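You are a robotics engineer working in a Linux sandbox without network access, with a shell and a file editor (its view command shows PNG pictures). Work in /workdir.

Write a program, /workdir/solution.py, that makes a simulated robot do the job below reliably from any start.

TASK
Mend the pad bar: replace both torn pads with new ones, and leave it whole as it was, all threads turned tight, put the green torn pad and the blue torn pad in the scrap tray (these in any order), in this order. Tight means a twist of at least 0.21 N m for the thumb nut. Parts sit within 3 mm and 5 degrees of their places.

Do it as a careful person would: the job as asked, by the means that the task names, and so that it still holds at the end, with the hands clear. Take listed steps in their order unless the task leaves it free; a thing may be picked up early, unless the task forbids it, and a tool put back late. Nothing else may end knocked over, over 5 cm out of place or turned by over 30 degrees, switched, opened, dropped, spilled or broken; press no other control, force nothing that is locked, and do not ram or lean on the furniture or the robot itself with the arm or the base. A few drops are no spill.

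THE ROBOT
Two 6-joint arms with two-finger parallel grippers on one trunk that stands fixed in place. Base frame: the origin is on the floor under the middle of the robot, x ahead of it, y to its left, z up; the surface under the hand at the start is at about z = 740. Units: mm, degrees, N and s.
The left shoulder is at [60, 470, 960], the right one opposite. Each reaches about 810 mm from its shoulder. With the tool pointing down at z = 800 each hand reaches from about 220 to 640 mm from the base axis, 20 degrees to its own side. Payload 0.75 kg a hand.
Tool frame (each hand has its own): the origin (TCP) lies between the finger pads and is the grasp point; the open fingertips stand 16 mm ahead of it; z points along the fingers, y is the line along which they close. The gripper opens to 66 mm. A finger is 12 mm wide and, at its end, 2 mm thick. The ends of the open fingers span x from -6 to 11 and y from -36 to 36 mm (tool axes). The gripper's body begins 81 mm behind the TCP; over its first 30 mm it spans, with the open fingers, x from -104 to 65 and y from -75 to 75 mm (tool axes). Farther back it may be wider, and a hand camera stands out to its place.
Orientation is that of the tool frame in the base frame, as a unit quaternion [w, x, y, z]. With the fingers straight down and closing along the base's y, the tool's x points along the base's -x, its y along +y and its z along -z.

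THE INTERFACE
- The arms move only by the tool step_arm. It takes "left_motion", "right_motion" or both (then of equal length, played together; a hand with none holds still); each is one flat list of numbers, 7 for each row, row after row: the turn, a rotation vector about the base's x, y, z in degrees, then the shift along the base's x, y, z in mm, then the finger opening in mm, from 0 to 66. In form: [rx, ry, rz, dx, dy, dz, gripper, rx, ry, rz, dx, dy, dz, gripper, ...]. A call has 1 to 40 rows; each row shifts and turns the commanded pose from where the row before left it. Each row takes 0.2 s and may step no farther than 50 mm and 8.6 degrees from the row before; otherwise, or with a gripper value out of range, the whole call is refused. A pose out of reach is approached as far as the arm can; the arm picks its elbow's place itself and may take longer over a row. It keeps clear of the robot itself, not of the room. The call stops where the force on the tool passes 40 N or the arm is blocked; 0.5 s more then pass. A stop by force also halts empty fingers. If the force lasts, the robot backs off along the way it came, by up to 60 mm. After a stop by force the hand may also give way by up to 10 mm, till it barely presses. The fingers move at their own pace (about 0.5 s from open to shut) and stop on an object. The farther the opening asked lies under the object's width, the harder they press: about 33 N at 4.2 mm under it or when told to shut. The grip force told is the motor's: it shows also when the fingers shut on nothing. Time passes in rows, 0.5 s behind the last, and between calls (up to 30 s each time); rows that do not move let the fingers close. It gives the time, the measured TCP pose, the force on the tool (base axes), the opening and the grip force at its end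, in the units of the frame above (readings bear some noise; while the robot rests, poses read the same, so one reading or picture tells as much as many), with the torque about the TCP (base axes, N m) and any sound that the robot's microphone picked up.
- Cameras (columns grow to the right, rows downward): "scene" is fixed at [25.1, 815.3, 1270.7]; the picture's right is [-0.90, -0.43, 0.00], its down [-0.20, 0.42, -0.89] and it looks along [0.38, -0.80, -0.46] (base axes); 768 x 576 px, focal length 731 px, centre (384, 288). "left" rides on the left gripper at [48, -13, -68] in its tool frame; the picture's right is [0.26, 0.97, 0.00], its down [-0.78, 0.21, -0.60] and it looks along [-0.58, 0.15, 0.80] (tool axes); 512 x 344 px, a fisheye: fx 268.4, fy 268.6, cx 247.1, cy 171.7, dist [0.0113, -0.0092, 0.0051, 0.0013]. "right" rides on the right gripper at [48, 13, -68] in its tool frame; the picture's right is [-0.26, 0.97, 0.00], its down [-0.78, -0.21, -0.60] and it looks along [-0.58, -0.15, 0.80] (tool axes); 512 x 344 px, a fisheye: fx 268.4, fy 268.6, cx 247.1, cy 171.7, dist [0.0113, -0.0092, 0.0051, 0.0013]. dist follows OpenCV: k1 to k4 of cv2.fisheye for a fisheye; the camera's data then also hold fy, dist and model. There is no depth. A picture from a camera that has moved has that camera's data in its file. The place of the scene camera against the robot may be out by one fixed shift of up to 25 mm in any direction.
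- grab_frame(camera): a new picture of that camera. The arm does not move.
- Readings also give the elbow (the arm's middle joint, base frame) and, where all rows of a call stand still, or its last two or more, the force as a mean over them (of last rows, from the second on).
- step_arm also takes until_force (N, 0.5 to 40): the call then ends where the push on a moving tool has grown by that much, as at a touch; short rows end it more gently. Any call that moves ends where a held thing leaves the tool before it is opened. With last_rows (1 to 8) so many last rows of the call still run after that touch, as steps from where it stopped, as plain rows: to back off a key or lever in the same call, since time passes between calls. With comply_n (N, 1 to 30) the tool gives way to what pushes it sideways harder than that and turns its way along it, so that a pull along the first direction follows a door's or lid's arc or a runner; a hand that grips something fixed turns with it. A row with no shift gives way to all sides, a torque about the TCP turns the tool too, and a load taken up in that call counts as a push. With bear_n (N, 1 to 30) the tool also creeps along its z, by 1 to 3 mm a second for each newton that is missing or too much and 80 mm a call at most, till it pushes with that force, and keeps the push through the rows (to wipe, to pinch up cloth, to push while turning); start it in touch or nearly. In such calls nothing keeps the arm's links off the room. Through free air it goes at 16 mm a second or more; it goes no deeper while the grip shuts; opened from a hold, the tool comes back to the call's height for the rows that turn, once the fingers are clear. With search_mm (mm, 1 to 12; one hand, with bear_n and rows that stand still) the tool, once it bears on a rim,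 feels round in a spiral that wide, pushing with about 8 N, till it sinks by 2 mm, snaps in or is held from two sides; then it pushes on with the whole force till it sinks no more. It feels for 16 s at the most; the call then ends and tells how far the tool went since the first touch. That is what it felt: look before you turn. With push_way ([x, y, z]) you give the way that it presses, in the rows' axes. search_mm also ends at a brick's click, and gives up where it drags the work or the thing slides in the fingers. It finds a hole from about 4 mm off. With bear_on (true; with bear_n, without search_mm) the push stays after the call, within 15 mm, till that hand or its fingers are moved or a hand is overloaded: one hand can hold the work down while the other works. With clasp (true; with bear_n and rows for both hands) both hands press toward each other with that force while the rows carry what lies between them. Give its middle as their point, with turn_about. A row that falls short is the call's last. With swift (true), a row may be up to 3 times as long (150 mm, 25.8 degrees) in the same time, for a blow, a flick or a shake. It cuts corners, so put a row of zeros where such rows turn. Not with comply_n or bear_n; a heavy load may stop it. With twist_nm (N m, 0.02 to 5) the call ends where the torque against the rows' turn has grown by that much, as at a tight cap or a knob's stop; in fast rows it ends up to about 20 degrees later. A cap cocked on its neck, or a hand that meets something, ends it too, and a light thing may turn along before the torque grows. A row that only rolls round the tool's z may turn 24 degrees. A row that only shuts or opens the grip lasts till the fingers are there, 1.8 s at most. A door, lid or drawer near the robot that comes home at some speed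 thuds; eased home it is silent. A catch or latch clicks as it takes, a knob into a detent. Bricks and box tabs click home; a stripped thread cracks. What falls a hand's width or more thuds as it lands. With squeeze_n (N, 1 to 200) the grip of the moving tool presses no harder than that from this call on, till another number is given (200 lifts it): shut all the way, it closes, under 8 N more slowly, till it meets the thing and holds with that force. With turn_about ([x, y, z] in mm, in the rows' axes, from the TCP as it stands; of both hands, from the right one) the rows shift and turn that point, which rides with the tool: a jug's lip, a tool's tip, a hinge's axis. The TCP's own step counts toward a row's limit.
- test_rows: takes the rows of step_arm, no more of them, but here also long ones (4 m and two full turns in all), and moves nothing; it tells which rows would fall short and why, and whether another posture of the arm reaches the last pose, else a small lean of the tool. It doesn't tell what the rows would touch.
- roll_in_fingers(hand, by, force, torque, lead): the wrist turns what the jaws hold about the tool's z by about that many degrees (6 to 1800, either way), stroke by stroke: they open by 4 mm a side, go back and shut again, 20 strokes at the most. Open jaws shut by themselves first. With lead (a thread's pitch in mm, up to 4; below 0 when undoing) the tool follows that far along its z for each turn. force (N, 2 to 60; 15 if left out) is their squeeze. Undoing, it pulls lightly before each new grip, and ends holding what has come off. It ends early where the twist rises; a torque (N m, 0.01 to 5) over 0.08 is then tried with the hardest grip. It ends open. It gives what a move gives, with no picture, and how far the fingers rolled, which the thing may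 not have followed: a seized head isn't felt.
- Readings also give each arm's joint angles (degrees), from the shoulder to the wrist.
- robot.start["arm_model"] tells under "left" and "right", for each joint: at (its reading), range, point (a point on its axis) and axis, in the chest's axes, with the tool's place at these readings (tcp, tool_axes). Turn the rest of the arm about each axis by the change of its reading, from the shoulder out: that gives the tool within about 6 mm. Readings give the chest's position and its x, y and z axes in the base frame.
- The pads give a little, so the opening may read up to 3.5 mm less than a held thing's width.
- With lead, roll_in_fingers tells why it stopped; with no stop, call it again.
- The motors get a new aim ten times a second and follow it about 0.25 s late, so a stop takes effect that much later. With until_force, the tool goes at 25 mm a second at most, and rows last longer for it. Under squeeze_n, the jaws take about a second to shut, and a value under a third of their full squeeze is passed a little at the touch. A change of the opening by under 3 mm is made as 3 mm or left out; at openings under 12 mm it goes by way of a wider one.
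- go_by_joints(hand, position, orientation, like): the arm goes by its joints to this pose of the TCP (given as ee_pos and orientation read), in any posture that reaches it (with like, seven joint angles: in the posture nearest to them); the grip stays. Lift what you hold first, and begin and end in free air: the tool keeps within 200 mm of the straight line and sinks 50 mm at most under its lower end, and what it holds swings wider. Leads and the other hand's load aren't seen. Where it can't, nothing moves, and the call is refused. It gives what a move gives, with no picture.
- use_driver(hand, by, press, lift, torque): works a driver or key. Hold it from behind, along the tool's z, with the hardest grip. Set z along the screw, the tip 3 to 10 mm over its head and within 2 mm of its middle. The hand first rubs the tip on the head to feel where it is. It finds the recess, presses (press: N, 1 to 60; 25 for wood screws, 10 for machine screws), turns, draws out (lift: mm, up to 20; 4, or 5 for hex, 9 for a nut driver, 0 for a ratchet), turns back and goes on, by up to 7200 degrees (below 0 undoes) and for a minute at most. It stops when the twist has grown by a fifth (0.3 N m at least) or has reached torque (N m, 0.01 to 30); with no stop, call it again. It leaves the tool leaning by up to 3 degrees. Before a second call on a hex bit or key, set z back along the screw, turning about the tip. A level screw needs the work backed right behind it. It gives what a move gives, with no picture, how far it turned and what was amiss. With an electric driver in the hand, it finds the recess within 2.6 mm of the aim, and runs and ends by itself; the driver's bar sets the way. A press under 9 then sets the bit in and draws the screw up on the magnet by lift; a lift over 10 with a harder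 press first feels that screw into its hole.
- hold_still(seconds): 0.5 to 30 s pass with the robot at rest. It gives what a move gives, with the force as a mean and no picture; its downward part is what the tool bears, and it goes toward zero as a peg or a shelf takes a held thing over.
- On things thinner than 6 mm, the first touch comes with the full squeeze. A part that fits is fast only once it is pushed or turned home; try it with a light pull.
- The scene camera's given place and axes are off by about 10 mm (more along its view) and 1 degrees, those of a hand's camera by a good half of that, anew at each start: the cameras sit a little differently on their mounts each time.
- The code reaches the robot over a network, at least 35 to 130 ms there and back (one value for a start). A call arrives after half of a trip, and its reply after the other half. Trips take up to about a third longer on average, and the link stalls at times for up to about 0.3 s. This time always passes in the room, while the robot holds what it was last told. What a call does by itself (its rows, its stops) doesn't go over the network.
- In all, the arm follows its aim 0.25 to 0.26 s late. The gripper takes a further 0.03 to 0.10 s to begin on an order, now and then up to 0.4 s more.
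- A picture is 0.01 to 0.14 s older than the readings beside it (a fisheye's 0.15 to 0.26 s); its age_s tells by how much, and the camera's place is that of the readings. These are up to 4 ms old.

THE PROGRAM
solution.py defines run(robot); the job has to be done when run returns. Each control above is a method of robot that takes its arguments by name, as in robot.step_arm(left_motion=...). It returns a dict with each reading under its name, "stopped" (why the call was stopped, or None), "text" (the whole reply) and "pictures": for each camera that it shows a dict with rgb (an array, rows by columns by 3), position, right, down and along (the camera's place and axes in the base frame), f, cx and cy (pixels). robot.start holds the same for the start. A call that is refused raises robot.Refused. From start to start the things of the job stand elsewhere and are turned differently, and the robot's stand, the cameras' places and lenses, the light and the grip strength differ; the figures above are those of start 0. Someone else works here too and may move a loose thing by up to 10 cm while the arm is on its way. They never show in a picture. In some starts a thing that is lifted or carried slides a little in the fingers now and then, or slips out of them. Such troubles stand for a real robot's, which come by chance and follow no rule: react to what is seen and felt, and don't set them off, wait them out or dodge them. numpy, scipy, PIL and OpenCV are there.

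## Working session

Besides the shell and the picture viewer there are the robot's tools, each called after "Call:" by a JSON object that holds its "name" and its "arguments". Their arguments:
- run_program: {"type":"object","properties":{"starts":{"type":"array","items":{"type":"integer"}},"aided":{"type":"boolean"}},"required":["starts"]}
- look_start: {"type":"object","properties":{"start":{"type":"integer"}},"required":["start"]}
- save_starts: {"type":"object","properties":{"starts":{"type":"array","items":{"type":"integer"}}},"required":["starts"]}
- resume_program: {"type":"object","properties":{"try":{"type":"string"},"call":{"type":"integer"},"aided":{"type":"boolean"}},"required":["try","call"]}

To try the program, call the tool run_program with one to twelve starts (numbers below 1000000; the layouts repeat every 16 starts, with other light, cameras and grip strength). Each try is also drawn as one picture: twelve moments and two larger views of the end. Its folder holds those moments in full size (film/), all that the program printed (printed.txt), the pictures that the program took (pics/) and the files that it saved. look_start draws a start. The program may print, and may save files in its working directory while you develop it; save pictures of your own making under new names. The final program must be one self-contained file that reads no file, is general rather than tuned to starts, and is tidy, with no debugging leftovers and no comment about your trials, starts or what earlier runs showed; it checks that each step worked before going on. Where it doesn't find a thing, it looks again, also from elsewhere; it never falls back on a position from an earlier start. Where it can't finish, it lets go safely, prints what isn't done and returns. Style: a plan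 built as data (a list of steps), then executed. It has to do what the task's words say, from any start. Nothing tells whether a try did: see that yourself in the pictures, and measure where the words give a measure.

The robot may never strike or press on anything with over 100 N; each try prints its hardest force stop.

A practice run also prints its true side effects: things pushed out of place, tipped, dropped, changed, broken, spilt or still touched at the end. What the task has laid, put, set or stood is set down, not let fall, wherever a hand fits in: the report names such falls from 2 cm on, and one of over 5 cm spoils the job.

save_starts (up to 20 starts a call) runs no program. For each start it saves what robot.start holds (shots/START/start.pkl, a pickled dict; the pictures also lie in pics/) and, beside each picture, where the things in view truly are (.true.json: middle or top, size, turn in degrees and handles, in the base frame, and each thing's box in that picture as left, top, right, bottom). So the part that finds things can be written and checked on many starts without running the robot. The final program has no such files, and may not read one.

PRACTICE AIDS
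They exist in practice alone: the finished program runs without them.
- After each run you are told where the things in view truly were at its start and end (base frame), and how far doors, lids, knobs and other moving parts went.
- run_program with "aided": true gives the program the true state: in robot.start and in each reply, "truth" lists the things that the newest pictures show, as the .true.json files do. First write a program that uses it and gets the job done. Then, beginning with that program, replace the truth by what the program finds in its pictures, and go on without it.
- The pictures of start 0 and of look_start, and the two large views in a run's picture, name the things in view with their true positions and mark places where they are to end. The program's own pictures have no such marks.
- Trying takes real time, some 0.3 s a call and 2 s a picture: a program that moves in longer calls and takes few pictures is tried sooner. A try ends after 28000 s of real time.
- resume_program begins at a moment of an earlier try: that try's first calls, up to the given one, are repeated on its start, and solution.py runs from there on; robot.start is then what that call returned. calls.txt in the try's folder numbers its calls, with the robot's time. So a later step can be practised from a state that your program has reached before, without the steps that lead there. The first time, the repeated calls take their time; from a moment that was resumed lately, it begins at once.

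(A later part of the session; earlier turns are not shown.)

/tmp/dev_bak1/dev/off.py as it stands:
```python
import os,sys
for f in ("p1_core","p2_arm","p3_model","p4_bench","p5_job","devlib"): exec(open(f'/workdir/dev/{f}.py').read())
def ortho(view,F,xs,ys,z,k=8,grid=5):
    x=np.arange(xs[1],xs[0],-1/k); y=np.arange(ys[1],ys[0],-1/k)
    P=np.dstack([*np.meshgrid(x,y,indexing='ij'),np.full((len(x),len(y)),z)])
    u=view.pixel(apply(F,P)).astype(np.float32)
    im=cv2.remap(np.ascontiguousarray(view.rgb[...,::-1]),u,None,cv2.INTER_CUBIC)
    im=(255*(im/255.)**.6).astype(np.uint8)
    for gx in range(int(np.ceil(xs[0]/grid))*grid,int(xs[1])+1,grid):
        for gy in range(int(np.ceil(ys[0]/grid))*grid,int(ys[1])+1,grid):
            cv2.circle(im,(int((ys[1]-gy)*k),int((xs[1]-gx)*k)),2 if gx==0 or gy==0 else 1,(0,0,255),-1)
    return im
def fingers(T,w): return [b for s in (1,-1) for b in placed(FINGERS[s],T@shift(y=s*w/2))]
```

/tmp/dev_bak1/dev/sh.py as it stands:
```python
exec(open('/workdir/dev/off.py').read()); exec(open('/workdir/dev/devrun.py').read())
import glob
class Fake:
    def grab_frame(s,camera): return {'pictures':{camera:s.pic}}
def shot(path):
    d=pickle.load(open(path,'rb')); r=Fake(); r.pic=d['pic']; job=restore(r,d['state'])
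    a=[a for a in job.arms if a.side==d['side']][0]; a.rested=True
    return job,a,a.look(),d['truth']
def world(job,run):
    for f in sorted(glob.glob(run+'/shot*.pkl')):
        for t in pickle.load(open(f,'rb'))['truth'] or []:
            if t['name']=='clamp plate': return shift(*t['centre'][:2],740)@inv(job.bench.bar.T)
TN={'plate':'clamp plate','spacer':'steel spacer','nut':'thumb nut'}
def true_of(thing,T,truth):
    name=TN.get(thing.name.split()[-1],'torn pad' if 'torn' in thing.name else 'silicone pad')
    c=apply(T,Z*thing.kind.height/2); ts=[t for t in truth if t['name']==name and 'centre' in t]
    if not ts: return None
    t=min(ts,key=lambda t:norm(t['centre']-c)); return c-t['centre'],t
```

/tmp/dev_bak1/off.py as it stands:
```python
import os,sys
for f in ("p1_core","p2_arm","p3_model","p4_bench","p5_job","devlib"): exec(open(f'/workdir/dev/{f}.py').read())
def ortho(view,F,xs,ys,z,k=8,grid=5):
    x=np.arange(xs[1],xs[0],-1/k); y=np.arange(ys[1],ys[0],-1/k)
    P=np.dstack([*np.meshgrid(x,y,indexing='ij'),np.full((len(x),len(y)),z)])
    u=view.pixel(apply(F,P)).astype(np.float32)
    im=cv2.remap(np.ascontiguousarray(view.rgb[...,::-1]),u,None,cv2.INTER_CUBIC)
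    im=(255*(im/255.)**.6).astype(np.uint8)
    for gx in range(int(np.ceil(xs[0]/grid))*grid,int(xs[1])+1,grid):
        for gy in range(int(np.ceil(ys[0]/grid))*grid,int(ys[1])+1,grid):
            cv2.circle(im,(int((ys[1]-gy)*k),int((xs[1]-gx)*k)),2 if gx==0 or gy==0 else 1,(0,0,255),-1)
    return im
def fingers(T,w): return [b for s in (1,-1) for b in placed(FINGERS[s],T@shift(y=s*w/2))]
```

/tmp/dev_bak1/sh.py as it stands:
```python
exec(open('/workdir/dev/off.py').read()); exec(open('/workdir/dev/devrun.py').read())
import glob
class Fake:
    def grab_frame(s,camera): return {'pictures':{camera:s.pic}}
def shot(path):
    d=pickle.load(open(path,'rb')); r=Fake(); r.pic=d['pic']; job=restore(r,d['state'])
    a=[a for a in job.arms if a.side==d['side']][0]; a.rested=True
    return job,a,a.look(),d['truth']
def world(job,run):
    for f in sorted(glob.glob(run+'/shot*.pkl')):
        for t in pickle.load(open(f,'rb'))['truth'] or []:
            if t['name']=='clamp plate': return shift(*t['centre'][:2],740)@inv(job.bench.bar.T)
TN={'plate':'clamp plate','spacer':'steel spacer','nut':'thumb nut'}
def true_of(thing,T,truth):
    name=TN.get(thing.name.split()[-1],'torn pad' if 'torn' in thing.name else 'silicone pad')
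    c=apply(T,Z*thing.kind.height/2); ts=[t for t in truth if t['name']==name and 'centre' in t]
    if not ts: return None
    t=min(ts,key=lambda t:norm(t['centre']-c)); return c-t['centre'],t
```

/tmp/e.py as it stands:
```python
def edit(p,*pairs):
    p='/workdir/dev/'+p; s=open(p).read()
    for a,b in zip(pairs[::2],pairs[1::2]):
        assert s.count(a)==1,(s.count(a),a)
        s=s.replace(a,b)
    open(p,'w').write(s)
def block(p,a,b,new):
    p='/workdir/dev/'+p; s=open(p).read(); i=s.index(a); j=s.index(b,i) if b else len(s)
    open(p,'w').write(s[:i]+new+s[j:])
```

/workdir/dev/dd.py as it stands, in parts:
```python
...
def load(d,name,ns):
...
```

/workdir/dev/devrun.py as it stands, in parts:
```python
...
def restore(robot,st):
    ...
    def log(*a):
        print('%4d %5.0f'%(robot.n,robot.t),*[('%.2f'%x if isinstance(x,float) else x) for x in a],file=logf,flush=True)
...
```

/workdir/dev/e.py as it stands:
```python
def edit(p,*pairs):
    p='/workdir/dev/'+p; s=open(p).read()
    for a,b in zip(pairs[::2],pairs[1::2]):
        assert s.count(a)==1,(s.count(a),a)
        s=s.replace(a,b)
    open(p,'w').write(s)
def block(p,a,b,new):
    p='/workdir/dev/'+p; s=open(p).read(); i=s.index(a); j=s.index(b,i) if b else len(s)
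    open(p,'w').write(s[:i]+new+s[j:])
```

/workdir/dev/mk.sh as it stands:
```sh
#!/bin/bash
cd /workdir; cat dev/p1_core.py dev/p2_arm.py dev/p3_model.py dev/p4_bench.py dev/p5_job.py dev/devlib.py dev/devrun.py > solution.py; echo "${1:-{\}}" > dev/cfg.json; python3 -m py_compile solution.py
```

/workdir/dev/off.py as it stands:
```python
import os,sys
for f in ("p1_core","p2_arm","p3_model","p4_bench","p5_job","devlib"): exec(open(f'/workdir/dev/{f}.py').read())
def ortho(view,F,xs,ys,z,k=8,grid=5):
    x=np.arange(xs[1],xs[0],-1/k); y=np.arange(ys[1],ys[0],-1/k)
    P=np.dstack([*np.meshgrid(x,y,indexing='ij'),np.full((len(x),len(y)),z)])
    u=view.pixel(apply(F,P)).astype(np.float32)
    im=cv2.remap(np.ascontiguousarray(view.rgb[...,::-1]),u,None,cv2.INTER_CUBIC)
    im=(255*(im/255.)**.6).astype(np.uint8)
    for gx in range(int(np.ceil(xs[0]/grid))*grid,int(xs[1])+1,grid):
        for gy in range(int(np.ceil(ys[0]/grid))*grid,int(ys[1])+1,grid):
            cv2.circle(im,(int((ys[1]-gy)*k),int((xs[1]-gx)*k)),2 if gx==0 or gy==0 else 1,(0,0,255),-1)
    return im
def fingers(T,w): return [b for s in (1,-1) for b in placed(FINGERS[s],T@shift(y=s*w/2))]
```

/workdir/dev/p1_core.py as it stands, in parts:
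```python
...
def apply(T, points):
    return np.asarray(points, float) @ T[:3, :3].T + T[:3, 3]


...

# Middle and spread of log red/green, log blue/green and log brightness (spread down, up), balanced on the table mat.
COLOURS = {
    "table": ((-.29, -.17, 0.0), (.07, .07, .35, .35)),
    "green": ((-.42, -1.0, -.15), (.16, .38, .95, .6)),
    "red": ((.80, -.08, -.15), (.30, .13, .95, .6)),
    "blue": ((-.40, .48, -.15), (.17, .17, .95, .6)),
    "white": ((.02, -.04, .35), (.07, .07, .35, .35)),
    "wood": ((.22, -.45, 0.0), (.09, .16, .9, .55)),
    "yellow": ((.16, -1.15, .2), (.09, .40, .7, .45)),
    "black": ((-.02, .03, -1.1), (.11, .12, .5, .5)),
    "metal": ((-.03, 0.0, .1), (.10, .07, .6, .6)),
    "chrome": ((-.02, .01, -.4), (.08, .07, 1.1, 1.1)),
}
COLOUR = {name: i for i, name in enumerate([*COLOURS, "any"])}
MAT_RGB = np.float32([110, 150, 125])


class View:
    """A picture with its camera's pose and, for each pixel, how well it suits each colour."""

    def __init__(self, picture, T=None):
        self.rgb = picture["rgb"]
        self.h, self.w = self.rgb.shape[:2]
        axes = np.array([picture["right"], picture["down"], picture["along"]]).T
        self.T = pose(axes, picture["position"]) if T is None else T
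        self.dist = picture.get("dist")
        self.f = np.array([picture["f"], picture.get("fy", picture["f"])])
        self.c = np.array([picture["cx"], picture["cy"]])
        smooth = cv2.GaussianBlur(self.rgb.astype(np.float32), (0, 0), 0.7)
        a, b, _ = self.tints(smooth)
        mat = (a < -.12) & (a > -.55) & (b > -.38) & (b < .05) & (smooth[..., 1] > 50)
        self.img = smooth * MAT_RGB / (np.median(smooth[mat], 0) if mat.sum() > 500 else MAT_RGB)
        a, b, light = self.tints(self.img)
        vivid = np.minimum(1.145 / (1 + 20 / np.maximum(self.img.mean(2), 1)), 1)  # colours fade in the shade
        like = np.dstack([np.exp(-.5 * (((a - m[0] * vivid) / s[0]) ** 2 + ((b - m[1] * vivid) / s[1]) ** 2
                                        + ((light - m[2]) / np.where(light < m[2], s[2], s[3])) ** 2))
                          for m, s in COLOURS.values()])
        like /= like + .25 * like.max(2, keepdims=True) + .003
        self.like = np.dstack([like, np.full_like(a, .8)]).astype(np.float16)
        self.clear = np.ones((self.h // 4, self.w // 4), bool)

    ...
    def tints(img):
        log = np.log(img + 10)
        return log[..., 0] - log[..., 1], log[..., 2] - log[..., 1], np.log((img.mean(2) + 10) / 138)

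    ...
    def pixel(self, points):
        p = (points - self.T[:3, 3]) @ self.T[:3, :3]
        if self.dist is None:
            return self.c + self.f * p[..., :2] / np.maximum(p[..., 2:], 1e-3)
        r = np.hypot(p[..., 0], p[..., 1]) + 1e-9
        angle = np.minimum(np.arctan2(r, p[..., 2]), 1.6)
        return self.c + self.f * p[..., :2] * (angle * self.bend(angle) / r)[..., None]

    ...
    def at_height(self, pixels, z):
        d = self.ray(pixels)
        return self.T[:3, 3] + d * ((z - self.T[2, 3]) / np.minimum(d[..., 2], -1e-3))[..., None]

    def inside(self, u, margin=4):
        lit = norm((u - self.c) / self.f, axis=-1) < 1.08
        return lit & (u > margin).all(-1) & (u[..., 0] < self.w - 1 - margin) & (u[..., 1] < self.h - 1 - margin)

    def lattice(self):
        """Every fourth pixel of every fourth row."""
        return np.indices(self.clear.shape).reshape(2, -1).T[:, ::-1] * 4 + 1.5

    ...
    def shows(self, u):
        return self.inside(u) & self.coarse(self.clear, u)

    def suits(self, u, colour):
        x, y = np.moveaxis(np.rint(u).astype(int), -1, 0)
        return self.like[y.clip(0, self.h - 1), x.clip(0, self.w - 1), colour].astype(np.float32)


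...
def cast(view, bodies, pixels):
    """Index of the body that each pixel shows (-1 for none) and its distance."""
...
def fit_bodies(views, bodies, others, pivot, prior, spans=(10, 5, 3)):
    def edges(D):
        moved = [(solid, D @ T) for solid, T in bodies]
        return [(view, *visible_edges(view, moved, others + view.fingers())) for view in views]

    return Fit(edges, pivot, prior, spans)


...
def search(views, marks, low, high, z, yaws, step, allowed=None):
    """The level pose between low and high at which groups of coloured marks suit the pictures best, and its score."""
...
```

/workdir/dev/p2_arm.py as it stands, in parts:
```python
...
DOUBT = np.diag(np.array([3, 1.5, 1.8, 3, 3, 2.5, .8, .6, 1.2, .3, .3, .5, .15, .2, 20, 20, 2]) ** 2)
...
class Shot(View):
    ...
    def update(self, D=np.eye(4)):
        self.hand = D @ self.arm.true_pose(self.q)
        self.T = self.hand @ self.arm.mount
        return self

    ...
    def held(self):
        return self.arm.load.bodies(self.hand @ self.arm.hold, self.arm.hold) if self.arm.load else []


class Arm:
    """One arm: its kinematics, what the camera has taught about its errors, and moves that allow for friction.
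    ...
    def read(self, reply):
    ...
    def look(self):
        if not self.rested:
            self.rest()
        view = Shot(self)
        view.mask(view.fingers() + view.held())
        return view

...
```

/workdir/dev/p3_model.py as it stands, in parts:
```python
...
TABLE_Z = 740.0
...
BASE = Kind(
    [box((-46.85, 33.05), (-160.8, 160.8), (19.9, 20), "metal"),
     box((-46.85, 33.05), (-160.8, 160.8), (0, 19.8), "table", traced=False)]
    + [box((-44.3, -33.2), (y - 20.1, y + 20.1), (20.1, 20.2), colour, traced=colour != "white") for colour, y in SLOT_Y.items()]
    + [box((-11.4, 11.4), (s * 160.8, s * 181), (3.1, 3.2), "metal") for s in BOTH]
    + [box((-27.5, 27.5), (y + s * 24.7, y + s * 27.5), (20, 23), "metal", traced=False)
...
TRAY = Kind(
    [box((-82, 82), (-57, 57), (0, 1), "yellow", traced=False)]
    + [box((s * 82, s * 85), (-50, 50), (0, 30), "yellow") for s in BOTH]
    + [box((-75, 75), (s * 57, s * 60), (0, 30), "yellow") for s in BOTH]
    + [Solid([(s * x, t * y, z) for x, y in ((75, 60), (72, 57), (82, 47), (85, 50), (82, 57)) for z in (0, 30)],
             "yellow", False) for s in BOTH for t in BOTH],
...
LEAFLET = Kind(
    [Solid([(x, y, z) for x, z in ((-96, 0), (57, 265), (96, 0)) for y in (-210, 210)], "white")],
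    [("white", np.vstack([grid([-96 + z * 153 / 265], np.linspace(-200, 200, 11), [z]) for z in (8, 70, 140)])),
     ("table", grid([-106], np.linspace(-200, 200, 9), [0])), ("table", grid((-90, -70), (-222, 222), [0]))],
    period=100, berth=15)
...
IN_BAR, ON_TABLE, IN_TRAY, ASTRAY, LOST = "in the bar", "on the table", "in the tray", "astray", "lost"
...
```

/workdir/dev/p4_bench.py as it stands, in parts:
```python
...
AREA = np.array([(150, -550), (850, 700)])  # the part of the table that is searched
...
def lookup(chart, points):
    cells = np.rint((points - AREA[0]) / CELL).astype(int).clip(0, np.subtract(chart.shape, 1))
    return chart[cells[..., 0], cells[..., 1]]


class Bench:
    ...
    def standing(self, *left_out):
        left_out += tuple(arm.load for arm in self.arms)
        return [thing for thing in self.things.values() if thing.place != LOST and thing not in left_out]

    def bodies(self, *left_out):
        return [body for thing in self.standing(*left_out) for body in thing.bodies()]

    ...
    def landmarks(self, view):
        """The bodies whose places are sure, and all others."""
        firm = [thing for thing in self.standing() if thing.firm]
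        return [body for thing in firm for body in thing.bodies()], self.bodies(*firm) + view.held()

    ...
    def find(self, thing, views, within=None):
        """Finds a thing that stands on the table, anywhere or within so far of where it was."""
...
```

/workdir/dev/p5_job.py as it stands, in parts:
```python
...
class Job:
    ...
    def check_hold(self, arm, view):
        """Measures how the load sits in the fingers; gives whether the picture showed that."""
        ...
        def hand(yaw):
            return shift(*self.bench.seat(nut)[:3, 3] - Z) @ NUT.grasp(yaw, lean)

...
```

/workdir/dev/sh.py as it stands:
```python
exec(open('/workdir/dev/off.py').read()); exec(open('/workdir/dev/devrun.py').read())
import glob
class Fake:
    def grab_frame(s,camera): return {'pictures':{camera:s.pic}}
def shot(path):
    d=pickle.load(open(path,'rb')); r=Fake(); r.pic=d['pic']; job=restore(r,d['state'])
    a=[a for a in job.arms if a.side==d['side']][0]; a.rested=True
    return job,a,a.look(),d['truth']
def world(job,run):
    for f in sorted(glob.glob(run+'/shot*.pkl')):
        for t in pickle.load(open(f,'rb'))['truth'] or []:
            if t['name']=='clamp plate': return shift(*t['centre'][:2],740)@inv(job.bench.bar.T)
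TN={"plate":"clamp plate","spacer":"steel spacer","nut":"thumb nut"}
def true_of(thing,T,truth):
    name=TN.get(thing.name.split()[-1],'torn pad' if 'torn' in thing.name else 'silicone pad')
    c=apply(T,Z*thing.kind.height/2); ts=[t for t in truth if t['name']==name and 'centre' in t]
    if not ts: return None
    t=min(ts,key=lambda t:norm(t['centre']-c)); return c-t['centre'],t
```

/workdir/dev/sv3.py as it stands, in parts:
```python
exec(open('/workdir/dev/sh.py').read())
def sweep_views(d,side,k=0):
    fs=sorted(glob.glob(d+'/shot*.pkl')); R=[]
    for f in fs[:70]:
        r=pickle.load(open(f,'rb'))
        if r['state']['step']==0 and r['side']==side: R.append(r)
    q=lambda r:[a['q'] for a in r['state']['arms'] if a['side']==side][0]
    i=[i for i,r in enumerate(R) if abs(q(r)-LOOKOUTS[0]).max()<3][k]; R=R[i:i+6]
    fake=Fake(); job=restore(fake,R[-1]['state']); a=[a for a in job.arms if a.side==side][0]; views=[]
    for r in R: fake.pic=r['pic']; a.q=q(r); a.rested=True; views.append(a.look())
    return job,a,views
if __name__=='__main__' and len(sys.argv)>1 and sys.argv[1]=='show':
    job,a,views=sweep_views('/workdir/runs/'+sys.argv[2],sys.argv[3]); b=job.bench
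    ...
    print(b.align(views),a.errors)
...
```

View /tmp/g.png

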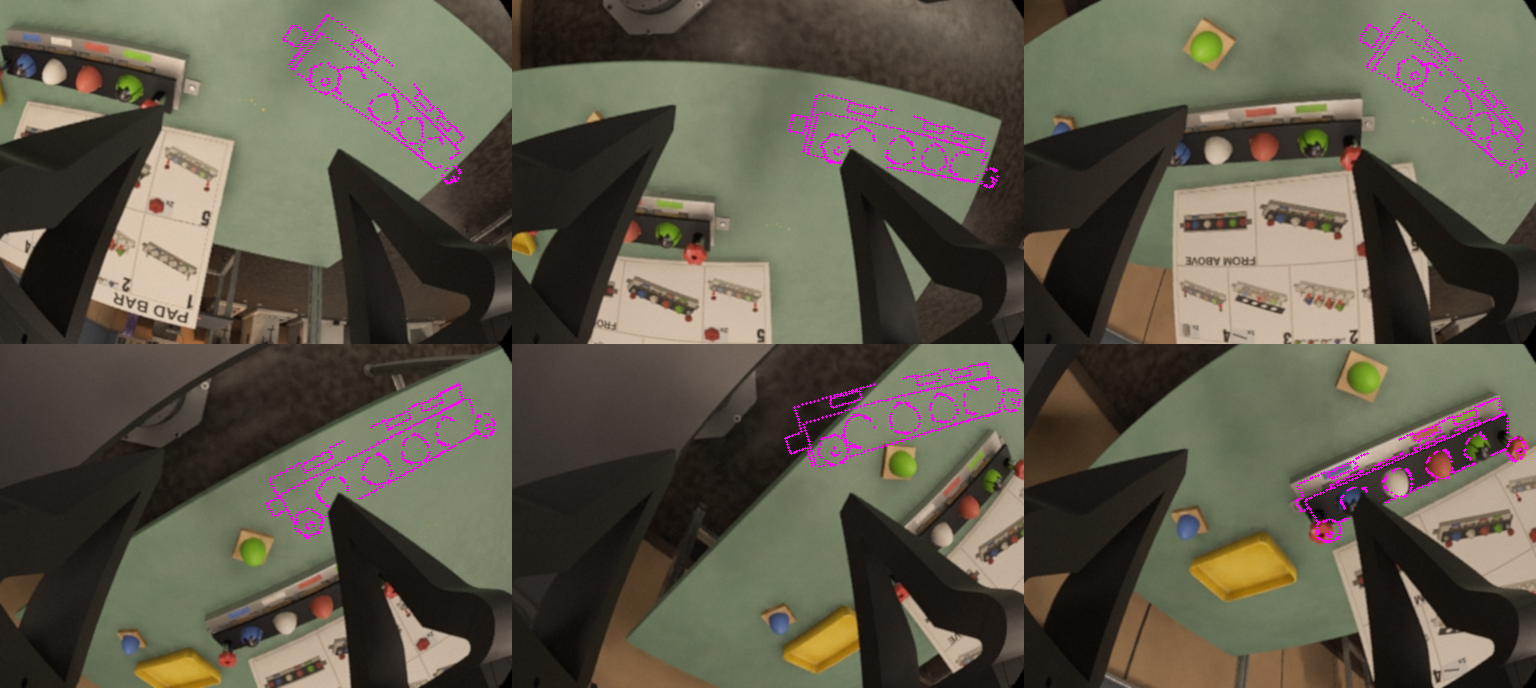

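```bash
cd /workdir; cat > /tmp/a.py <<'E'
exec(open('/workdir/dev/sv3.py').read().split("if __name__")[0])
job,a,views=sweep_views('/workdir/runs/048_start104','left'); a.errors,a.doubt=np.zeros(17),DOUBT
v=views[0].update(); print(list(COLOUR))
for u in ((380,60),(420,120),(300,150),(54,72),(88,78),(200,250),(70,100)):
    print(u,v.rgb[u[1],u[0]],v.img[u[1],u[0]],v.like[u[1],u[0]].astype(float))
T,s=search([v],BASE.marks,*AREA,TABLE_Z,range(-45,46,3),4)
for c,p in BASE.marks:
    u=v.pixel(apply(T,p)); print(c,v.suits(u,COLOUR[c]),v.shows(u).astype(int))
E
python3 /tmp/a.py
```

```text
['table', 'green', 'red', 'blue', 'white', 'wood', 'yellow', 'black', 'metal', 'chrome', 'any']
(380, 60) [144 154 124] [145.01 154.73 125.06] [0.28 0.43 0.48 0.   0.74 0.17 0.21 0.45 0.62 0.47 0.8 ]
(420, 120) [133 146 116] [133.14 145.79 116.33] [0.66 0.68 0.56 0.01 0.64 0.15 0.21 0.59 0.61 0.44 0.8 ]
(300, 150) [143 152 123] [142.88 151.99 122.79] [0.26 0.42 0.49 0.   0.74 0.19 0.23 0.47 0.62 0.47 0.8 ]
(54, 72) [214 193 168] [213.41 192.87 167.79] [0.   0.   0.4  0.   0.79 0.41 0.32 0.05 0.53 0.36 0.8 ]
(88, 78) [191  95  71] [191.39  95.31  71.9 ] [0.   0.   0.79 0.   0.   0.   0.   0.   0.   0.   0.8 ]
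(200, 250) [220 198 177] [219.21 197.99 176.56] [0.   0.   0.32 0.   0.79 0.26 0.22 0.03 0.58 0.42 0.8 ]
(70, 100) [122 132 104] [122.7  132.9  104.25] [0.54 0.69 0.57 0.01 0.49 0.25 0.29 0.62 0.44 0.3  0.8 ]
red [0.75 0.73 0.74 0.66 0.57 0.57 0.56 0.58 0.53 0.56 0.55 0.54] [1 1 1 1 1 1 1 1 1 1 1 1]
white [0.7  0.72 0.71 0.67] [1 1 1 1]
black [0.59 0.55 0.55 0.53 0.58 0.6  0.56 0.56 0.59 0.58] [1 1 1 1 1 1 1 1 1 1]
table [0.71 0.66 0.64 0.66 0.66 0.69 0.56 0.61 0.55 0.46] [1 1 1 1 1 1 1 1 1 1]
```

```bash
cd /workdir; cat > dev/cs.py <<'E'
exec(open('/workdir/dev/sh.py').read())
out={}
for d in sorted(glob.glob('/workdir/runs/04[478]*')+glob.glob('/workdir/runs/036*')):
    if not os.path.exists(d+'/step1.pkl'): continue
    n1=pickle.load(open(d+'/step1.pkl','rb'))['n']; fs=[f for f in sorted(glob.glob(d+'/shot*.pkl')) if int(f[-8:-4])<=n1]
    st=pickle.load(open(d+'/step1.pkl','rb')); fake=Fake(); job=restore(fake,st); b=job.bench; bodies=b.bodies()
    names=[t.name for t in b.standing() for s in t.kind.solids]
    for a in job.arms:
        R=[r for r in (pickle.load(open(f,'rb')) for f in fs) if r['side']==a.side][-9:]; acc={}; pv=[]
        for r in R:
            fake.pic=r['pic']; a.q=[x['q'] for x in r['state']['arms'] if x['side']==a.side][0]; a.width=66; a.rested=True; v=a.look()
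            px=v.lattice(); who=cast(v,bodies,px)[0]; col=np.array([s.colour for s,_ in bodies]+[0])[who]
            col[(who<0)&(lookup(b.floor,v.at_height(px,740)[:,:2])==0)]=-1; col[(who>=0)&(col==0)]=-1
            col[np.array([n=='leaflet' for n in names]+[False])[who]]=20
            col=np.where(v.shows(px),col,-1).reshape(v.clear.shape); raw=v.rgb[1::4,1::4][:col.shape[0],:col.shape[1]].astype(float)
            for c in np.unique(col):
                m=cv2.erode((col==c).astype(np.uint8),np.ones((3,3)))>0
                if c>=0 and m.any(): acc.setdefault(c,[]).append(raw[m])
                if c==0 and m.sum()>100: pv.append(np.median(raw[m],0))
        out[d[-9:],a.side]=({c:np.median(np.vstack(x),0) for c,x in acc.items()},np.array(pv))
pickle.dump(out,open('/tmp/cs.pkl','wb'))
E
timeout 570 python3 dev/cs.py; cat > /tmp/a.py <<'E'
import pickle,numpy as np
np.set_printoptions(precision=2,suppress=True,linewidth=200)
o=pickle.load(open('/tmp/cs.pkl','rb'))
def t(c): l=np.log(c+10); return np.array([l[...,0]-l[...,1],l[...,2]-l[...,1]]).T
A=np.array([t(v[0][0]) for v in o.values()]); print(len(A),'mat a',np.percentile(A[:,0],[0,5,50,95,100]),'b',np.percentile(A[:,1],[0,5,50,95,100]),'sum',np.percentile(A.sum(1),[0,5,50,95,100]))
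print('view to view',np.median([t(v[1]).std(0) for v in o.values()],0),np.max([t(v[1]).std(0) for v in o.values()],0))
for c,n in ((20,'leaflet'),(4,'white'),(2,'red'),(1,'green'),(3,'blue'),(5,'wood'),(6,'yellow'),(7,'black'),(8,'metal')):
    M=np.array([np.r_[t(v[0][0]),t(v[0][c])] for v in o.values() if c in v[0]]); D=M[:,2:]-M[:,:2]
    print(n,len(M),'raw',M[:,2:].mean(0),M[:,2:].std(0),'rel',D.mean(0),D.std(0),D.min(0),D.max(0))
print(np.array([t(v[0][0]) for k,v in o.items() if k[1]=='left']).T); print(np.array([t(v[0][0]) for k,v in o.items() if k[1]=='right']).T)
E
python3 /tmp/a.py
```

```text
74 mat a [-0.25 -0.22 -0.17 -0.12 -0.1 ] b [-0.23 -0.18 -0.13 -0.06 -0.04] sum [-0.36 -0.34 -0.3  -0.26 -0.23]
view to view [0.01 0.  ] [0.01 0.01]
leaflet 74 raw [ 0.01 -0.05] [0.03 0.03] rel [0.19 0.07] [0.01 0.01] [0.16 0.05] [0.21 0.1 ]
white 74 raw [ 0.02 -0.07] [0.03 0.04] rel [0.19 0.06] [0.02 0.01] [0.07 0.03] [0.22 0.11]
red 74 raw [ 0.63 -0.13] [0.08 0.04] rel [0.81 0.  ] [0.08 0.02] [ 0.19 -0.05] [0.92 0.07]
green 74 raw [-0.37 -1.13] [0.05 0.16] rel [-0.2 -1. ] [0.04 0.15] [-0.26 -1.11] [0.01 0.01]
blue 74 raw [-0.28  0.38] [0.04 0.07] rel [-0.1   0.51] [0.03 0.06] [-0.14  0.03] [0.01 0.55]
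wood 73 raw [ 0.14 -0.3 ] [0.05 0.08] rel [ 0.32 -0.18] [0.05 0.07] [-0.04 -0.28] [0.37 0.28]
yellow 74 raw [ 0.14 -0.9 ] [0.04 0.16] rel [ 0.31 -0.77] [0.04 0.16] [ 0.14 -1.01] [ 0.37 -0.46]
black 74 raw [-0.02  0.01] [0.03 0.04] rel [0.16 0.13] [0.01 0.01] [0.13 0.05] [0.18 0.16]
metal 74 raw [ 0.01 -0.04] [0.03 0.04] rel [0.18 0.09] [0.02 0.02] [ 0.   -0.04] [0.21 0.11]
[[-0.2  -0.19 -0.19 -0.14 -0.19 -0.17 -0.16 -0.14 -0.2  -0.17 -0.15 -0.22 -0.2  -0.21 -0.21 -0.16 -0.19 -0.16 -0.19 -0.18 -0.21 -0.16 -0.16 -0.15 -0.1  -0.25 -0.17 -0.17 -0.16 -0.17 -0.21 -0.19
  -0.21 -0.17 -0.12 -0.13 -0.2 ]
 [-0.14 -0.11 -0.04 -0.16 -0.17 -0.12 -0.14 -0.19 -0.13 -0.17 -0.14 -0.1  -0.1  -0.11 -0.11 -0.16 -0.1  -0.12 -0.09 -0.12 -0.08 -0.11 -0.12 -0.15 -0.2  -0.04 -0.15 -0.13 -0.08 -0.14 -0.14 -0.1
  -0.07 -0.13 -0.18 -0.18 -0.15]]
[[-0.21 -0.13 -0.22 -0.13 -0.18 -0.17 -0.17 -0.13 -0.17 -0.11 -0.18 -0.19 -0.16 -0.18 -0.22 -0.17 -0.22 -0.17 -0.16 -0.2  -0.17 -0.16 -0.17 -0.16 -0.18 -0.21 -0.17 -0.16 -0.15 -0.18 -0.22 -0.2
  -0.22 -0.2  -0.15 -0.15 -0.11]
 [-0.11 -0.14 -0.04 -0.17 -0.12 -0.13 -0.15 -0.21 -0.13 -0.23 -0.12 -0.12 -0.14 -0.11 -0.06 -0.18 -0.1  -0.1  -0.16 -0.1  -0.13 -0.11 -0.13 -0.14 -0.16 -0.05 -0.13 -0.15 -0.14 -0.16 -0.12 -0.07
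  -0.07 -0.12 -0.17 -0.14 -0.17]]
```

```bash
cd /workdir; cat > dev/cs2.py <<'E'
exec(open('/workdir/dev/sh.py').read())
rng=np.random.default_rng(0); rows=[]; cnt=[]
for d in sorted(glob.glob('/workdir/runs/04[48]*')):
    fs=sorted(glob.glob(d+'/shot*.pkl'))
    for f in fs[28::9]:
        job,a,v,_=shot(f); b=job.bench
        if b.floor is None or any(t.place in(LOST,ASTRAY) for t in job.things.values()): continue
        bodies=b.bodies()+v.held(); kinds=[t.name for t in b.standing() for s in t.bodies()]+[a.load.name for s in v.held()]+['']
        px=v.lattice(); who=cast(v,bodies,px)[0]; col=np.array([s.colour for s,_ in bodies]+[0])[who]; nm=np.array(kinds)[who]
        col[(who<0)&(lookup(b.floor,v.at_height(px,740)[:,:2])==0)]=-1; col[(who>=0)&(col==0)]=-1
        col[nm=='leaflet']=20; col[(col==2)&np.char.endswith(nm,'nut')]=21; col[np.char.startswith(nm,'torn')&(col!=5)]=-1; col[(nm=='bar')&(col!=8)&(col>=0)]+=30
        fing=cast(v,v.fingers(),px)[0]>=0
        col=np.where(v.inside(px)&~fing,col,-1).reshape(v.clear.shape); sm=cv2.GaussianBlur(v.rgb.astype(np.float32),(0,0),.7); raw=sm[1::4,1::4][:col.shape[0],:col.shape[1]]
        m0=cv2.erode((col==0).astype(np.uint8),np.ones((3,3)))>0; cnt.append(m0.sum())
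        if m0.sum()<100: continue
        mat=np.median(raw[m0],0)
        for c in np.unique(col):
            m=cv2.erode((col==c).astype(np.uint8),np.ones((3,3) if c not in(9,) else (2,2)))>0
            if c>=0 and m.any():
                x=raw[m]; x=x[rng.permutation(len(x))[:60]]; rows.append(np.c_[np.full(len(x),c),x,np.tile(mat,(len(x),1))])
np.save('/tmp/cs2.npy',np.vstack(rows)); print(np.percentile(cnt,[0,1,5,50]))
E
timeout 570 python3 dev/cs2.py; cat > /tmp/a.py <<'E'
exec(open('/workdir/dev/off.py').read())
R=np.load('/tmp/cs2.npy'); print('mat raw',np.percentile(R[:,4:],[2,50,98],axis=0))
img=R[:,1:4]*MAT_RGB/R[:,4:]; A=np.array(View.tints(img)).T
for c in np.unique(R[:,0]):
    x=A[R[:,0]==c]; n={20:'leaflet',21:'nut'}.get(c) or (list(COLOUR)[int(c)%30]+('-label' if c>=30 else ''))
    print('%-12s %6d'%(n,len(x)),*[np.percentile(x[:,k],[3,16,50,84,97]) for k in range(3)])
E
python3 /tmp/a.py
```

```text
[ 771.  1423.9 1723.8 3112. ]
mat raw [[ 84.54 100.22  85.69]
 [113.7  137.62 117.79]
 [147.09 179.65 161.04]]Traceback (most recent call last):
  File "/tmp/a.py", line 3, in <module>
    img=R[:,1:4]*MAT_RGB/R[:,4:]; A=np.array(View.tints(img)).T
                                             ~~~~~~~~~~^^^^^
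  File "<string>", line 126, in tints
    rcount = _count_reduce_items(arr, axis, keepdims=keepdims, where=where)
    items *= arr.shape[mu.normalize_axis_index(ax, arr.ndim)]
                       ~~~~~~~~~~~~~~~~~~~~~~~^^^^^^^^^^^^^^
numpy.exceptions.AxisError: axis 2 is out of bounds for array of dimension 2
```

```bash
cd /workdir; sed -i 's/A=np.array(View.tints(img)).T/A=np.array(View.tints(img[None]))[:,0].T/' /tmp/a.py; python3 /tmp/a.py; cat dev/ev.py
```

```text
mat raw [[ 84.54 100.22  85.69]
 [113.7  137.62 117.79]
 [147.09 179.65 161.04]]
table         15300 [-0.32 -0.3  -0.29 -0.27 -0.24] [-0.19 -0.18 -0.17 -0.16 -0.14] [-0.47 -0.18  0.    0.09  0.21]
green          4625 [-0.54 -0.52 -0.49 -0.44 -0.37] [-1.29 -1.23 -1.14 -0.96 -0.82] [-1.06 -0.73 -0.36 -0.08  0.12]
red            3268 [0.27 0.4  0.47 0.5  0.52] [-0.24 -0.22 -0.2  -0.17 -0.12] [-1.38 -0.78 -0.38 -0.1   0.11]
blue           3612 [-0.42 -0.4  -0.36 -0.32 -0.26] [0.26 0.32 0.36 0.39 0.41] [-1.13 -0.73 -0.33 -0.04  0.12]
white          3790 [-0.11 -0.1  -0.09 -0.07 -0.05] [-0.16 -0.13 -0.12 -0.1  -0.08] [-0.56 -0.16  0.16  0.4   0.53]
wood           7945 [-0.04  0.01  0.04  0.07  0.1 ] [-0.44 -0.39 -0.35 -0.29 -0.24] [-1.12 -0.69 -0.26  0.13  0.32]
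yellow         4481 [-0.06 -0.    0.04  0.08  0.17] [-1.46 -1.2  -1.04 -0.84 -0.6 ] [-0.76 -0.43 -0.02  0.24  0.35]
black          9369 [-0.2  -0.13 -0.11 -0.09 -0.04] [-0.12 -0.06 -0.03 -0.02  0.01] [-1.83 -1.46 -0.92 -0.57 -0.28]
metal          9473 [-0.13 -0.12 -0.1  -0.09 -0.07] [-0.11 -0.09 -0.08 -0.06 -0.03] [-1.06 -0.49  0.1   0.5   0.67]
chrome         1120 [-0.26 -0.17 -0.11 -0.07 -0.04] [-0.2  -0.13 -0.09 -0.03  0.02] [-1.72 -1.36 -0.86 -0.2   0.49]
any             342 [-0.3  -0.27 -0.19 -0.07 -0.02] [-0.33 -0.23 -0.16 -0.03  0.04] [-1.93 -1.84 -1.28 -0.95 -0.72]
leaflet       10761 [-0.19 -0.11 -0.1  -0.09 -0.07] [-0.17 -0.12 -0.1  -0.09 -0.08] [-0.66 -0.01  0.3   0.44  0.57]
nut            6117 [0.24 0.43 0.61 0.71 0.78] [-0.18 -0.14 -0.11 -0.09 -0.07] [-0.93 -0.61 -0.25 -0.02  0.2 ]
green-label    1394 [-0.51 -0.48 -0.45 -0.4  -0.33] [-1.15 -1.09 -0.9  -0.71 -0.56] [-0.56 -0.42 -0.19  0.    0.21]
red-label       393 [0.26 0.29 0.36 0.46 0.51] [-0.2  -0.18 -0.14 -0.12 -0.11] [-0.71 -0.23 -0.09  0.03  0.14]
blue-label     1188 [-0.37 -0.35 -0.31 -0.27 -0.24] [0.2  0.29 0.33 0.37 0.4 ] [-0.64 -0.44 -0.23  0.03  0.16]
white-label     569 [-0.12 -0.12 -0.09 -0.08 -0.07] [-0.11 -0.11 -0.1  -0.09 -0.05] [-0.1   0.14  0.44  0.53  0.64]
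# evaluates hold fits, localisation and flex on saved shots
exec(open('/workdir/dev/sh.py').read())
import collections
if len(sys.argv)>3: exec(open(sys.argv[3]).read())
res=collections.defaultdict(list)
fs=sorted(glob.glob('/workdir/runs/'+sys.argv[1]+'/shot*.pkl'))[::int(sys.argv[2])]
for f in fs:
    d=pickle.load(open(f,'rb'))
    if d['state']['step']==0: continue
    job,a,v,tr=shot(f); rec=[]
    job.bench.note=lambda w,t,s,fit: rec.append(fit)
    if a.load:
        job.check_hold(a,v); res[a.load.name.replace('left ','').replace('right ','')].append((rec[0].share,rec[0].found,f))
    if norm(a.p[:2]-job.bench.bar.T[:2,3])<170:
        fit=fit_bodies([v],*job.bench.landmarks(v),v.hand[:3,3],[3,3,3,1,1,1],(20,10,5,3,3)); res['bar'].append((fit.share,fit.found,f))
for k,r in sorted(res.items()):
    s=np.array([x[:2] for x in r]); print(f'{k:16s}',len(r),np.percentile(s[:,0],[0,5,20,50]),np.percentile(s[:,1],[0,5,50]),[x[2][-15:-4] for x in sorted(r)[:3]])
```

```bash
cd /workdir; cat > /tmp/a.py <<'E'
exec(open('/workdir/dev/off.py').read())
from PIL import Image
def mat(f):
    im=cv2.GaussianBlur(np.array(Image.open(f).convert('RGB')).astype(np.float32),(0,0),.7); a,b,l=View.tints(im)
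    m=(a+b<-.18)&(a+b>-.65)&(abs(a-b+.05)<.35)&(im[...,1]>50); w=(abs(a+b)<.1)&(im[...,1]>170)
    return np.r_[np.median(a[m]),np.median(b[m]),np.median(a[w]),np.median(b[w])] if m.sum()>2000 and w.sum()>50 else None
for g in ('start0/pics/000_*.png','shots/?/pics/*left.png','shots/?/pics/*scene.png','runs/00[1-4]*/pics/*0_left.png','runs/048_start96/pics/*0_left.png'):
    r=[x for x in (mat(f) for f in sorted(glob.glob(g))[:10]) if x is not None]; print(g,len(r)); print(np.array(r).T)
E
python3 /tmp/a.py; ls runs | head -8 | tr '\n' ' '; ls shots | tr '\n' ' '
```

```text
start0/pics/000_*.png 3
[[-0.14 -0.2  -0.19]
 [-0.14 -0.12 -0.13]
 [ 0.04  0.    0.01]
 [-0.06 -0.04 -0.05]]
shots/?/pics/*left.png 10
[[-0.14 -0.21 -0.21 -0.11 -0.26 -0.19 -0.12 -0.23 -0.17 -0.15]
 [-0.14 -0.12 -0.1  -0.17 -0.11 -0.12 -0.13 -0.1  -0.18 -0.1 ]
 [ 0.04 -0.02 -0.01  0.06 -0.05 -0.01  0.06 -0.02  0.01  0.03]
 [-0.06 -0.05 -0.04 -0.08 -0.02 -0.04 -0.05 -0.02 -0.1  -0.03]]
shots/?/pics/*scene.png 10
[[-0.19 -0.24 -0.22 -0.18 -0.24 -0.18 -0.12 -0.23 -0.13 -0.19]
 [-0.13 -0.11 -0.09 -0.14 -0.14 -0.17 -0.17 -0.12 -0.19 -0.08]
 [ 0.01 -0.02 -0.03  0.   -0.03  0.02  0.07 -0.01  0.07 -0.  ]
 [-0.05 -0.04 -0.02 -0.07 -0.06 -0.07 -0.08 -0.04 -0.12 -0.01]]
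runs/00[1-4]*/pics/*0_left.png 10
[[-0.15 -0.18 -0.19 -0.19 -0.12 -0.11 -0.11 -0.12 -0.12 -0.12]
 [-0.14 -0.11 -0.12 -0.12 -0.22 -0.22 -0.22 -0.22 -0.13 -0.14]
 [ 0.04  0.01  0.01  0.01  0.07  0.07  0.07  0.07  0.06  0.06]
 [-0.07 -0.04 -0.04 -0.04 -0.14 -0.14 -0.14 -0.14 -0.05 -0.06]]
runs/048_start96/pics/*0_left.png 10
[[-0.12 -0.12 -0.12 -0.13 -0.12 -0.13 -0.12 -0.12 -0.12 -0.12]
 [-0.18 -0.17 -0.18 -0.18 -0.18 -0.18 -0.18 -0.18 -0.18 -0.18]
 [ 0.06  0.05  0.05  0.06  0.06  0.06  0.05  0.05  0.06  0.06]
 [-0.1  -0.1  -0.1  -0.1  -0.1  -0.1  -0.1  -0.1  -0.1  -0.1 ]]
002_start10 003_start12 004_start15 004_start6 004_start9 005_start12 006_start12 006_start9 0 1 10 11 12 13 14 15 2 3 4 5 6 7 8 9 
```

```bash
cd /workdir; cp dev/p1_core.py dev/bak/p1_old.py; cat > /tmp/ed.py <<'E'
exec(open('/workdir/dev/e.py').read())
block('p1_core.py','COLOURS = {','COLOUR = {','''COLOURS = {
    "table": ((-.17, -.13, 0.0), (.045, .04, .4, .3)),
    "green": ((-.37, -1.05, -.25), (.11, .32, .8, .6)),
    "red": ((.65, -.11, -.25), (.22, .09, .8, .6)),
    "blue": ((-.25, .40, -.25), (.10, .14, .8, .6)),
    "white": ((.025, -.07, .25), (.05, .05, .45, .4)),
    "wood": ((.17, -.32, -.15), (.065, .10, .8, .55)),
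    "yellow": ((.16, -1.0, .05), (.085, .36, .7, .45)),
    "black": ((.01, .01, -1.05), (.07, .07, .7, .45)),
    "metal": ((.02, -.04, .1), (.05, .05, .6, .6)),
    "chrome": ((.01, -.05, -.4), (.06, .06, 1.1, 1.1)),
}
''')
edit('p1_core.py','[110, 150, 125]','[118, 142, 123]','''        a, b, _ = self.tints(smooth)
        mat = (a < -.12) & (a > -.55) & (b > -.38) & (b < .05) & (smooth[..., 1] > 50)
''','''        a, b, _ = self.tints(smooth)
        mat = (abs(a + b + .33) < .18) & (abs(a - b + .05) < .35) & (smooth[..., 1] > 50)
''')
E
python3 /tmp/ed.py; cat > dev/ev2.py <<'E'
exec(open('/workdir/dev/sv3.py').read().split("if __name__")[0])
import collections
Arm.note=lambda *a:None
if sys.argv[1]=='old':
    exec(open('/workdir/dev/bak/p1_old.py').read().split('# Middle and spread')[1].split('\n',1)[1].split('class View')[0])
else:
    K=float(sys.argv[1]); COLOURS={k:(m,(s[0]*K,s[1]*K,s[2],s[3])) for k,(m,s) in COLOURS.items()}
res=collections.defaultdict(list)
for d in sorted(glob.glob('/workdir/runs/048*')):
  if '104' in d or '98' in d: continue
  W=None
  for f in sorted(glob.glob(d+'/shot*.pkl'))[26::7]:
    job,a,v,tr=shot(f); rec=[]; b=job.bench
    if b.floor is None: continue
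    W=world(job,d) if W is None else W
    b.note=lambda w,t,s,fit: rec.append((s,fit))
    if a.load:
        job.check_hold(a,v); res['hold '+a.load.name.split()[-1]].append((rec[0][1].share,rec[0][1].found,0,0))
    if norm(a.p[:2]-b.bar.T[:2,3])<170:
        fit=fit_bodies([v],*b.landmarks(v),v.hand[:3,3],[3,3,3,1,1,1],(20,10,5,3,3)); res['bar'].append((fit.share,fit.found,0,0))
    for t in b.standing():
        if t.place==ON_TABLE and t.kind is not LEAFLET and norm(t.T[:2,3]-a.p[:2])<60 and v.shows(v.pixel(t.middle)):
            ok=b.find(t,[v],25); e=true_of(t,W@t.T,tr) if t.kind is not TRAY else None
            res['find '+t.name.split()[-1]].append((rec[-1][1].share,rec[-1][1].found,rec[-1][0],norm(e[0][:2]) if e else 0))
for k,r in sorted(res.items()):
    s=np.array(r); print(f'{k:12s}',len(r),np.percentile(s[:,0],[0,10,50]),np.percentile(s[:,1],[0,10,50]),*([np.percentile(s[:,2],[0,10,50]),np.percentile(s[:,3],[50,90])] if 'find' in k else []))
E
(python3 dev/ev2.py old > /tmp/o1; python3 dev/ev2.py 1.4 >> /tmp/o1)& (python3 dev/ev2.py 1 > /tmp/o2;python3 dev/ev2.py .75 >> /tmp/o2); wait; cat /tmp/o1 /tmp/o2
```

```text
bar          100 [0.   0.73 0.85] [  0.   72.7 170.5]
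find nut     7 [0.   0.   0.62] [ 0.  0. 45.] [0.2  0.2  0.72] [  1.18 122.51]
find pad     11 [0.86 0.88 0.97] [ 94. 104. 118.] [0.6  0.63 0.67] [0.82 2.27]
find plate   8 [0.83 0.91 0.96] [298.  307.1 338.5] [0.53 0.53 0.53] [0.99 1.49]
find spacer  3 [0.75 0.77 0.84] [36.  36.4 38. ] [0.54 0.55 0.63] [1.01 1.17]
find tray    2 [0.06 0.16 0.53] [ 8. 20. 68.] [0.4  0.41 0.42] [0. 0.]
hold nut     16 [0.52 0.64 0.67] [43. 49. 52.]
hold pad     30 [0.84 0.85 0.93] [ 96.  108.5 134.5]
hold plate   16 [0.66 0.74 0.85] [209.  233.  336.5]
hold spacer  19 [0.49 0.58 0.67] [21. 31. 34.]
bar          100 [0.   0.69 0.84] [  0.   63.  162.5]
find nut     7 [0.   0.03 0.62] [ 0.   2.4 45. ] [0.27 0.29 0.74] [  1.26 122.51]
find pad     11 [0.89 0.91 0.97] [ 95. 107. 118.] [0.63 0.65 0.66] [0.82 2.28]
find plate   8 [0.9  0.94 0.98] [303.  312.1 343.5] [0.53 0.53 0.53] [1.   1.49]
find spacer  3 [0.85 0.86 0.88] [38.  38.6 41. ] [0.69 0.7  0.72] [1.02 1.16]
find tray    2 [0.91 0.92 0.93] [ 88.   90.8 102. ] [0.42 0.43 0.44] [0. 0.]
hold nut     16 [0.49 0.62 0.67] [41.  46.5 52. ]
hold pad     30 [0.71 0.88 0.94] [ 90.  102.7 134.5]
hold plate   16 [0.73 0.76 0.84] [222. 246. 334.]
hold spacer  19 [0.54 0.57 0.72] [22.  30.8 36. ]
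bar          100 [0.   0.62 0.79] [  0.   63.9 156. ]
find nut     7 [0.   0.   0.65] [ 0.  0. 48.] [0.2  0.2  0.73] [  1.15 122.51]
find pad     11 [0.91 0.93 0.96] [100. 107. 117.] [0.61 0.62 0.64] [0.81 2.28]
find plate   8 [0.73 0.85 0.91] [292.  294.8 320. ] [0.53 0.53 0.53] [0.99 1.49]
find spacer  3 [0.83 0.84 0.88] [38.  38.4 40. ] [0.67 0.68 0.71] [1.2 1.2]
find tray    2 [0.87 0.88 0.91] [ 81.  85. 101.] [0.41 0.41 0.43] [0. 0.]
hold nut     16 [0.5  0.6  0.66] [41.  42.5 52. ]
hold pad     30 [0.64 0.83 0.94] [ 71.  101.4 134.5]
hold plate   16 [0.62 0.68 0.76] [201. 225. 299.]
hold spacer  19 [0.54 0.56 0.69] [22.  30.6 35. ]
bar          100 [0.   0.62 0.78] [  0.   54.8 151.5]
find nut     7 [0.   0.   0.63] [ 0.  0. 46.] [0.19 0.2  0.73] [  1.2  122.51]
find pad     11 [0.9  0.93 0.95] [102. 105. 117.] [0.59 0.61 0.63] [0.81 2.27]
find plate   8 [0.59 0.71 0.83] [253.  260.7 278. ] [0.52 0.52 0.53] [1.  1.5]
find spacer  3 [0.85 0.86 0.88] [38.  38.6 41. ] [0.64 0.65 0.69] [1.14 1.18]
find tray    2 [0.04 0.14 0.52] [ 5.  17.3 66.5] [0.39 0.39 0.41] [0. 0.]
hold nut     16 [0.48 0.58 0.64] [38.  40.5 51. ]
hold pad     30 [0.53 0.81 0.93] [ 59.   97.5 133. ]
hold plate   16 [0.6  0.64 0.71] [194. 211. 287.]
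hold spacer  19 [0.23 0.51 0.62] [11.  25.4 33. ]
```

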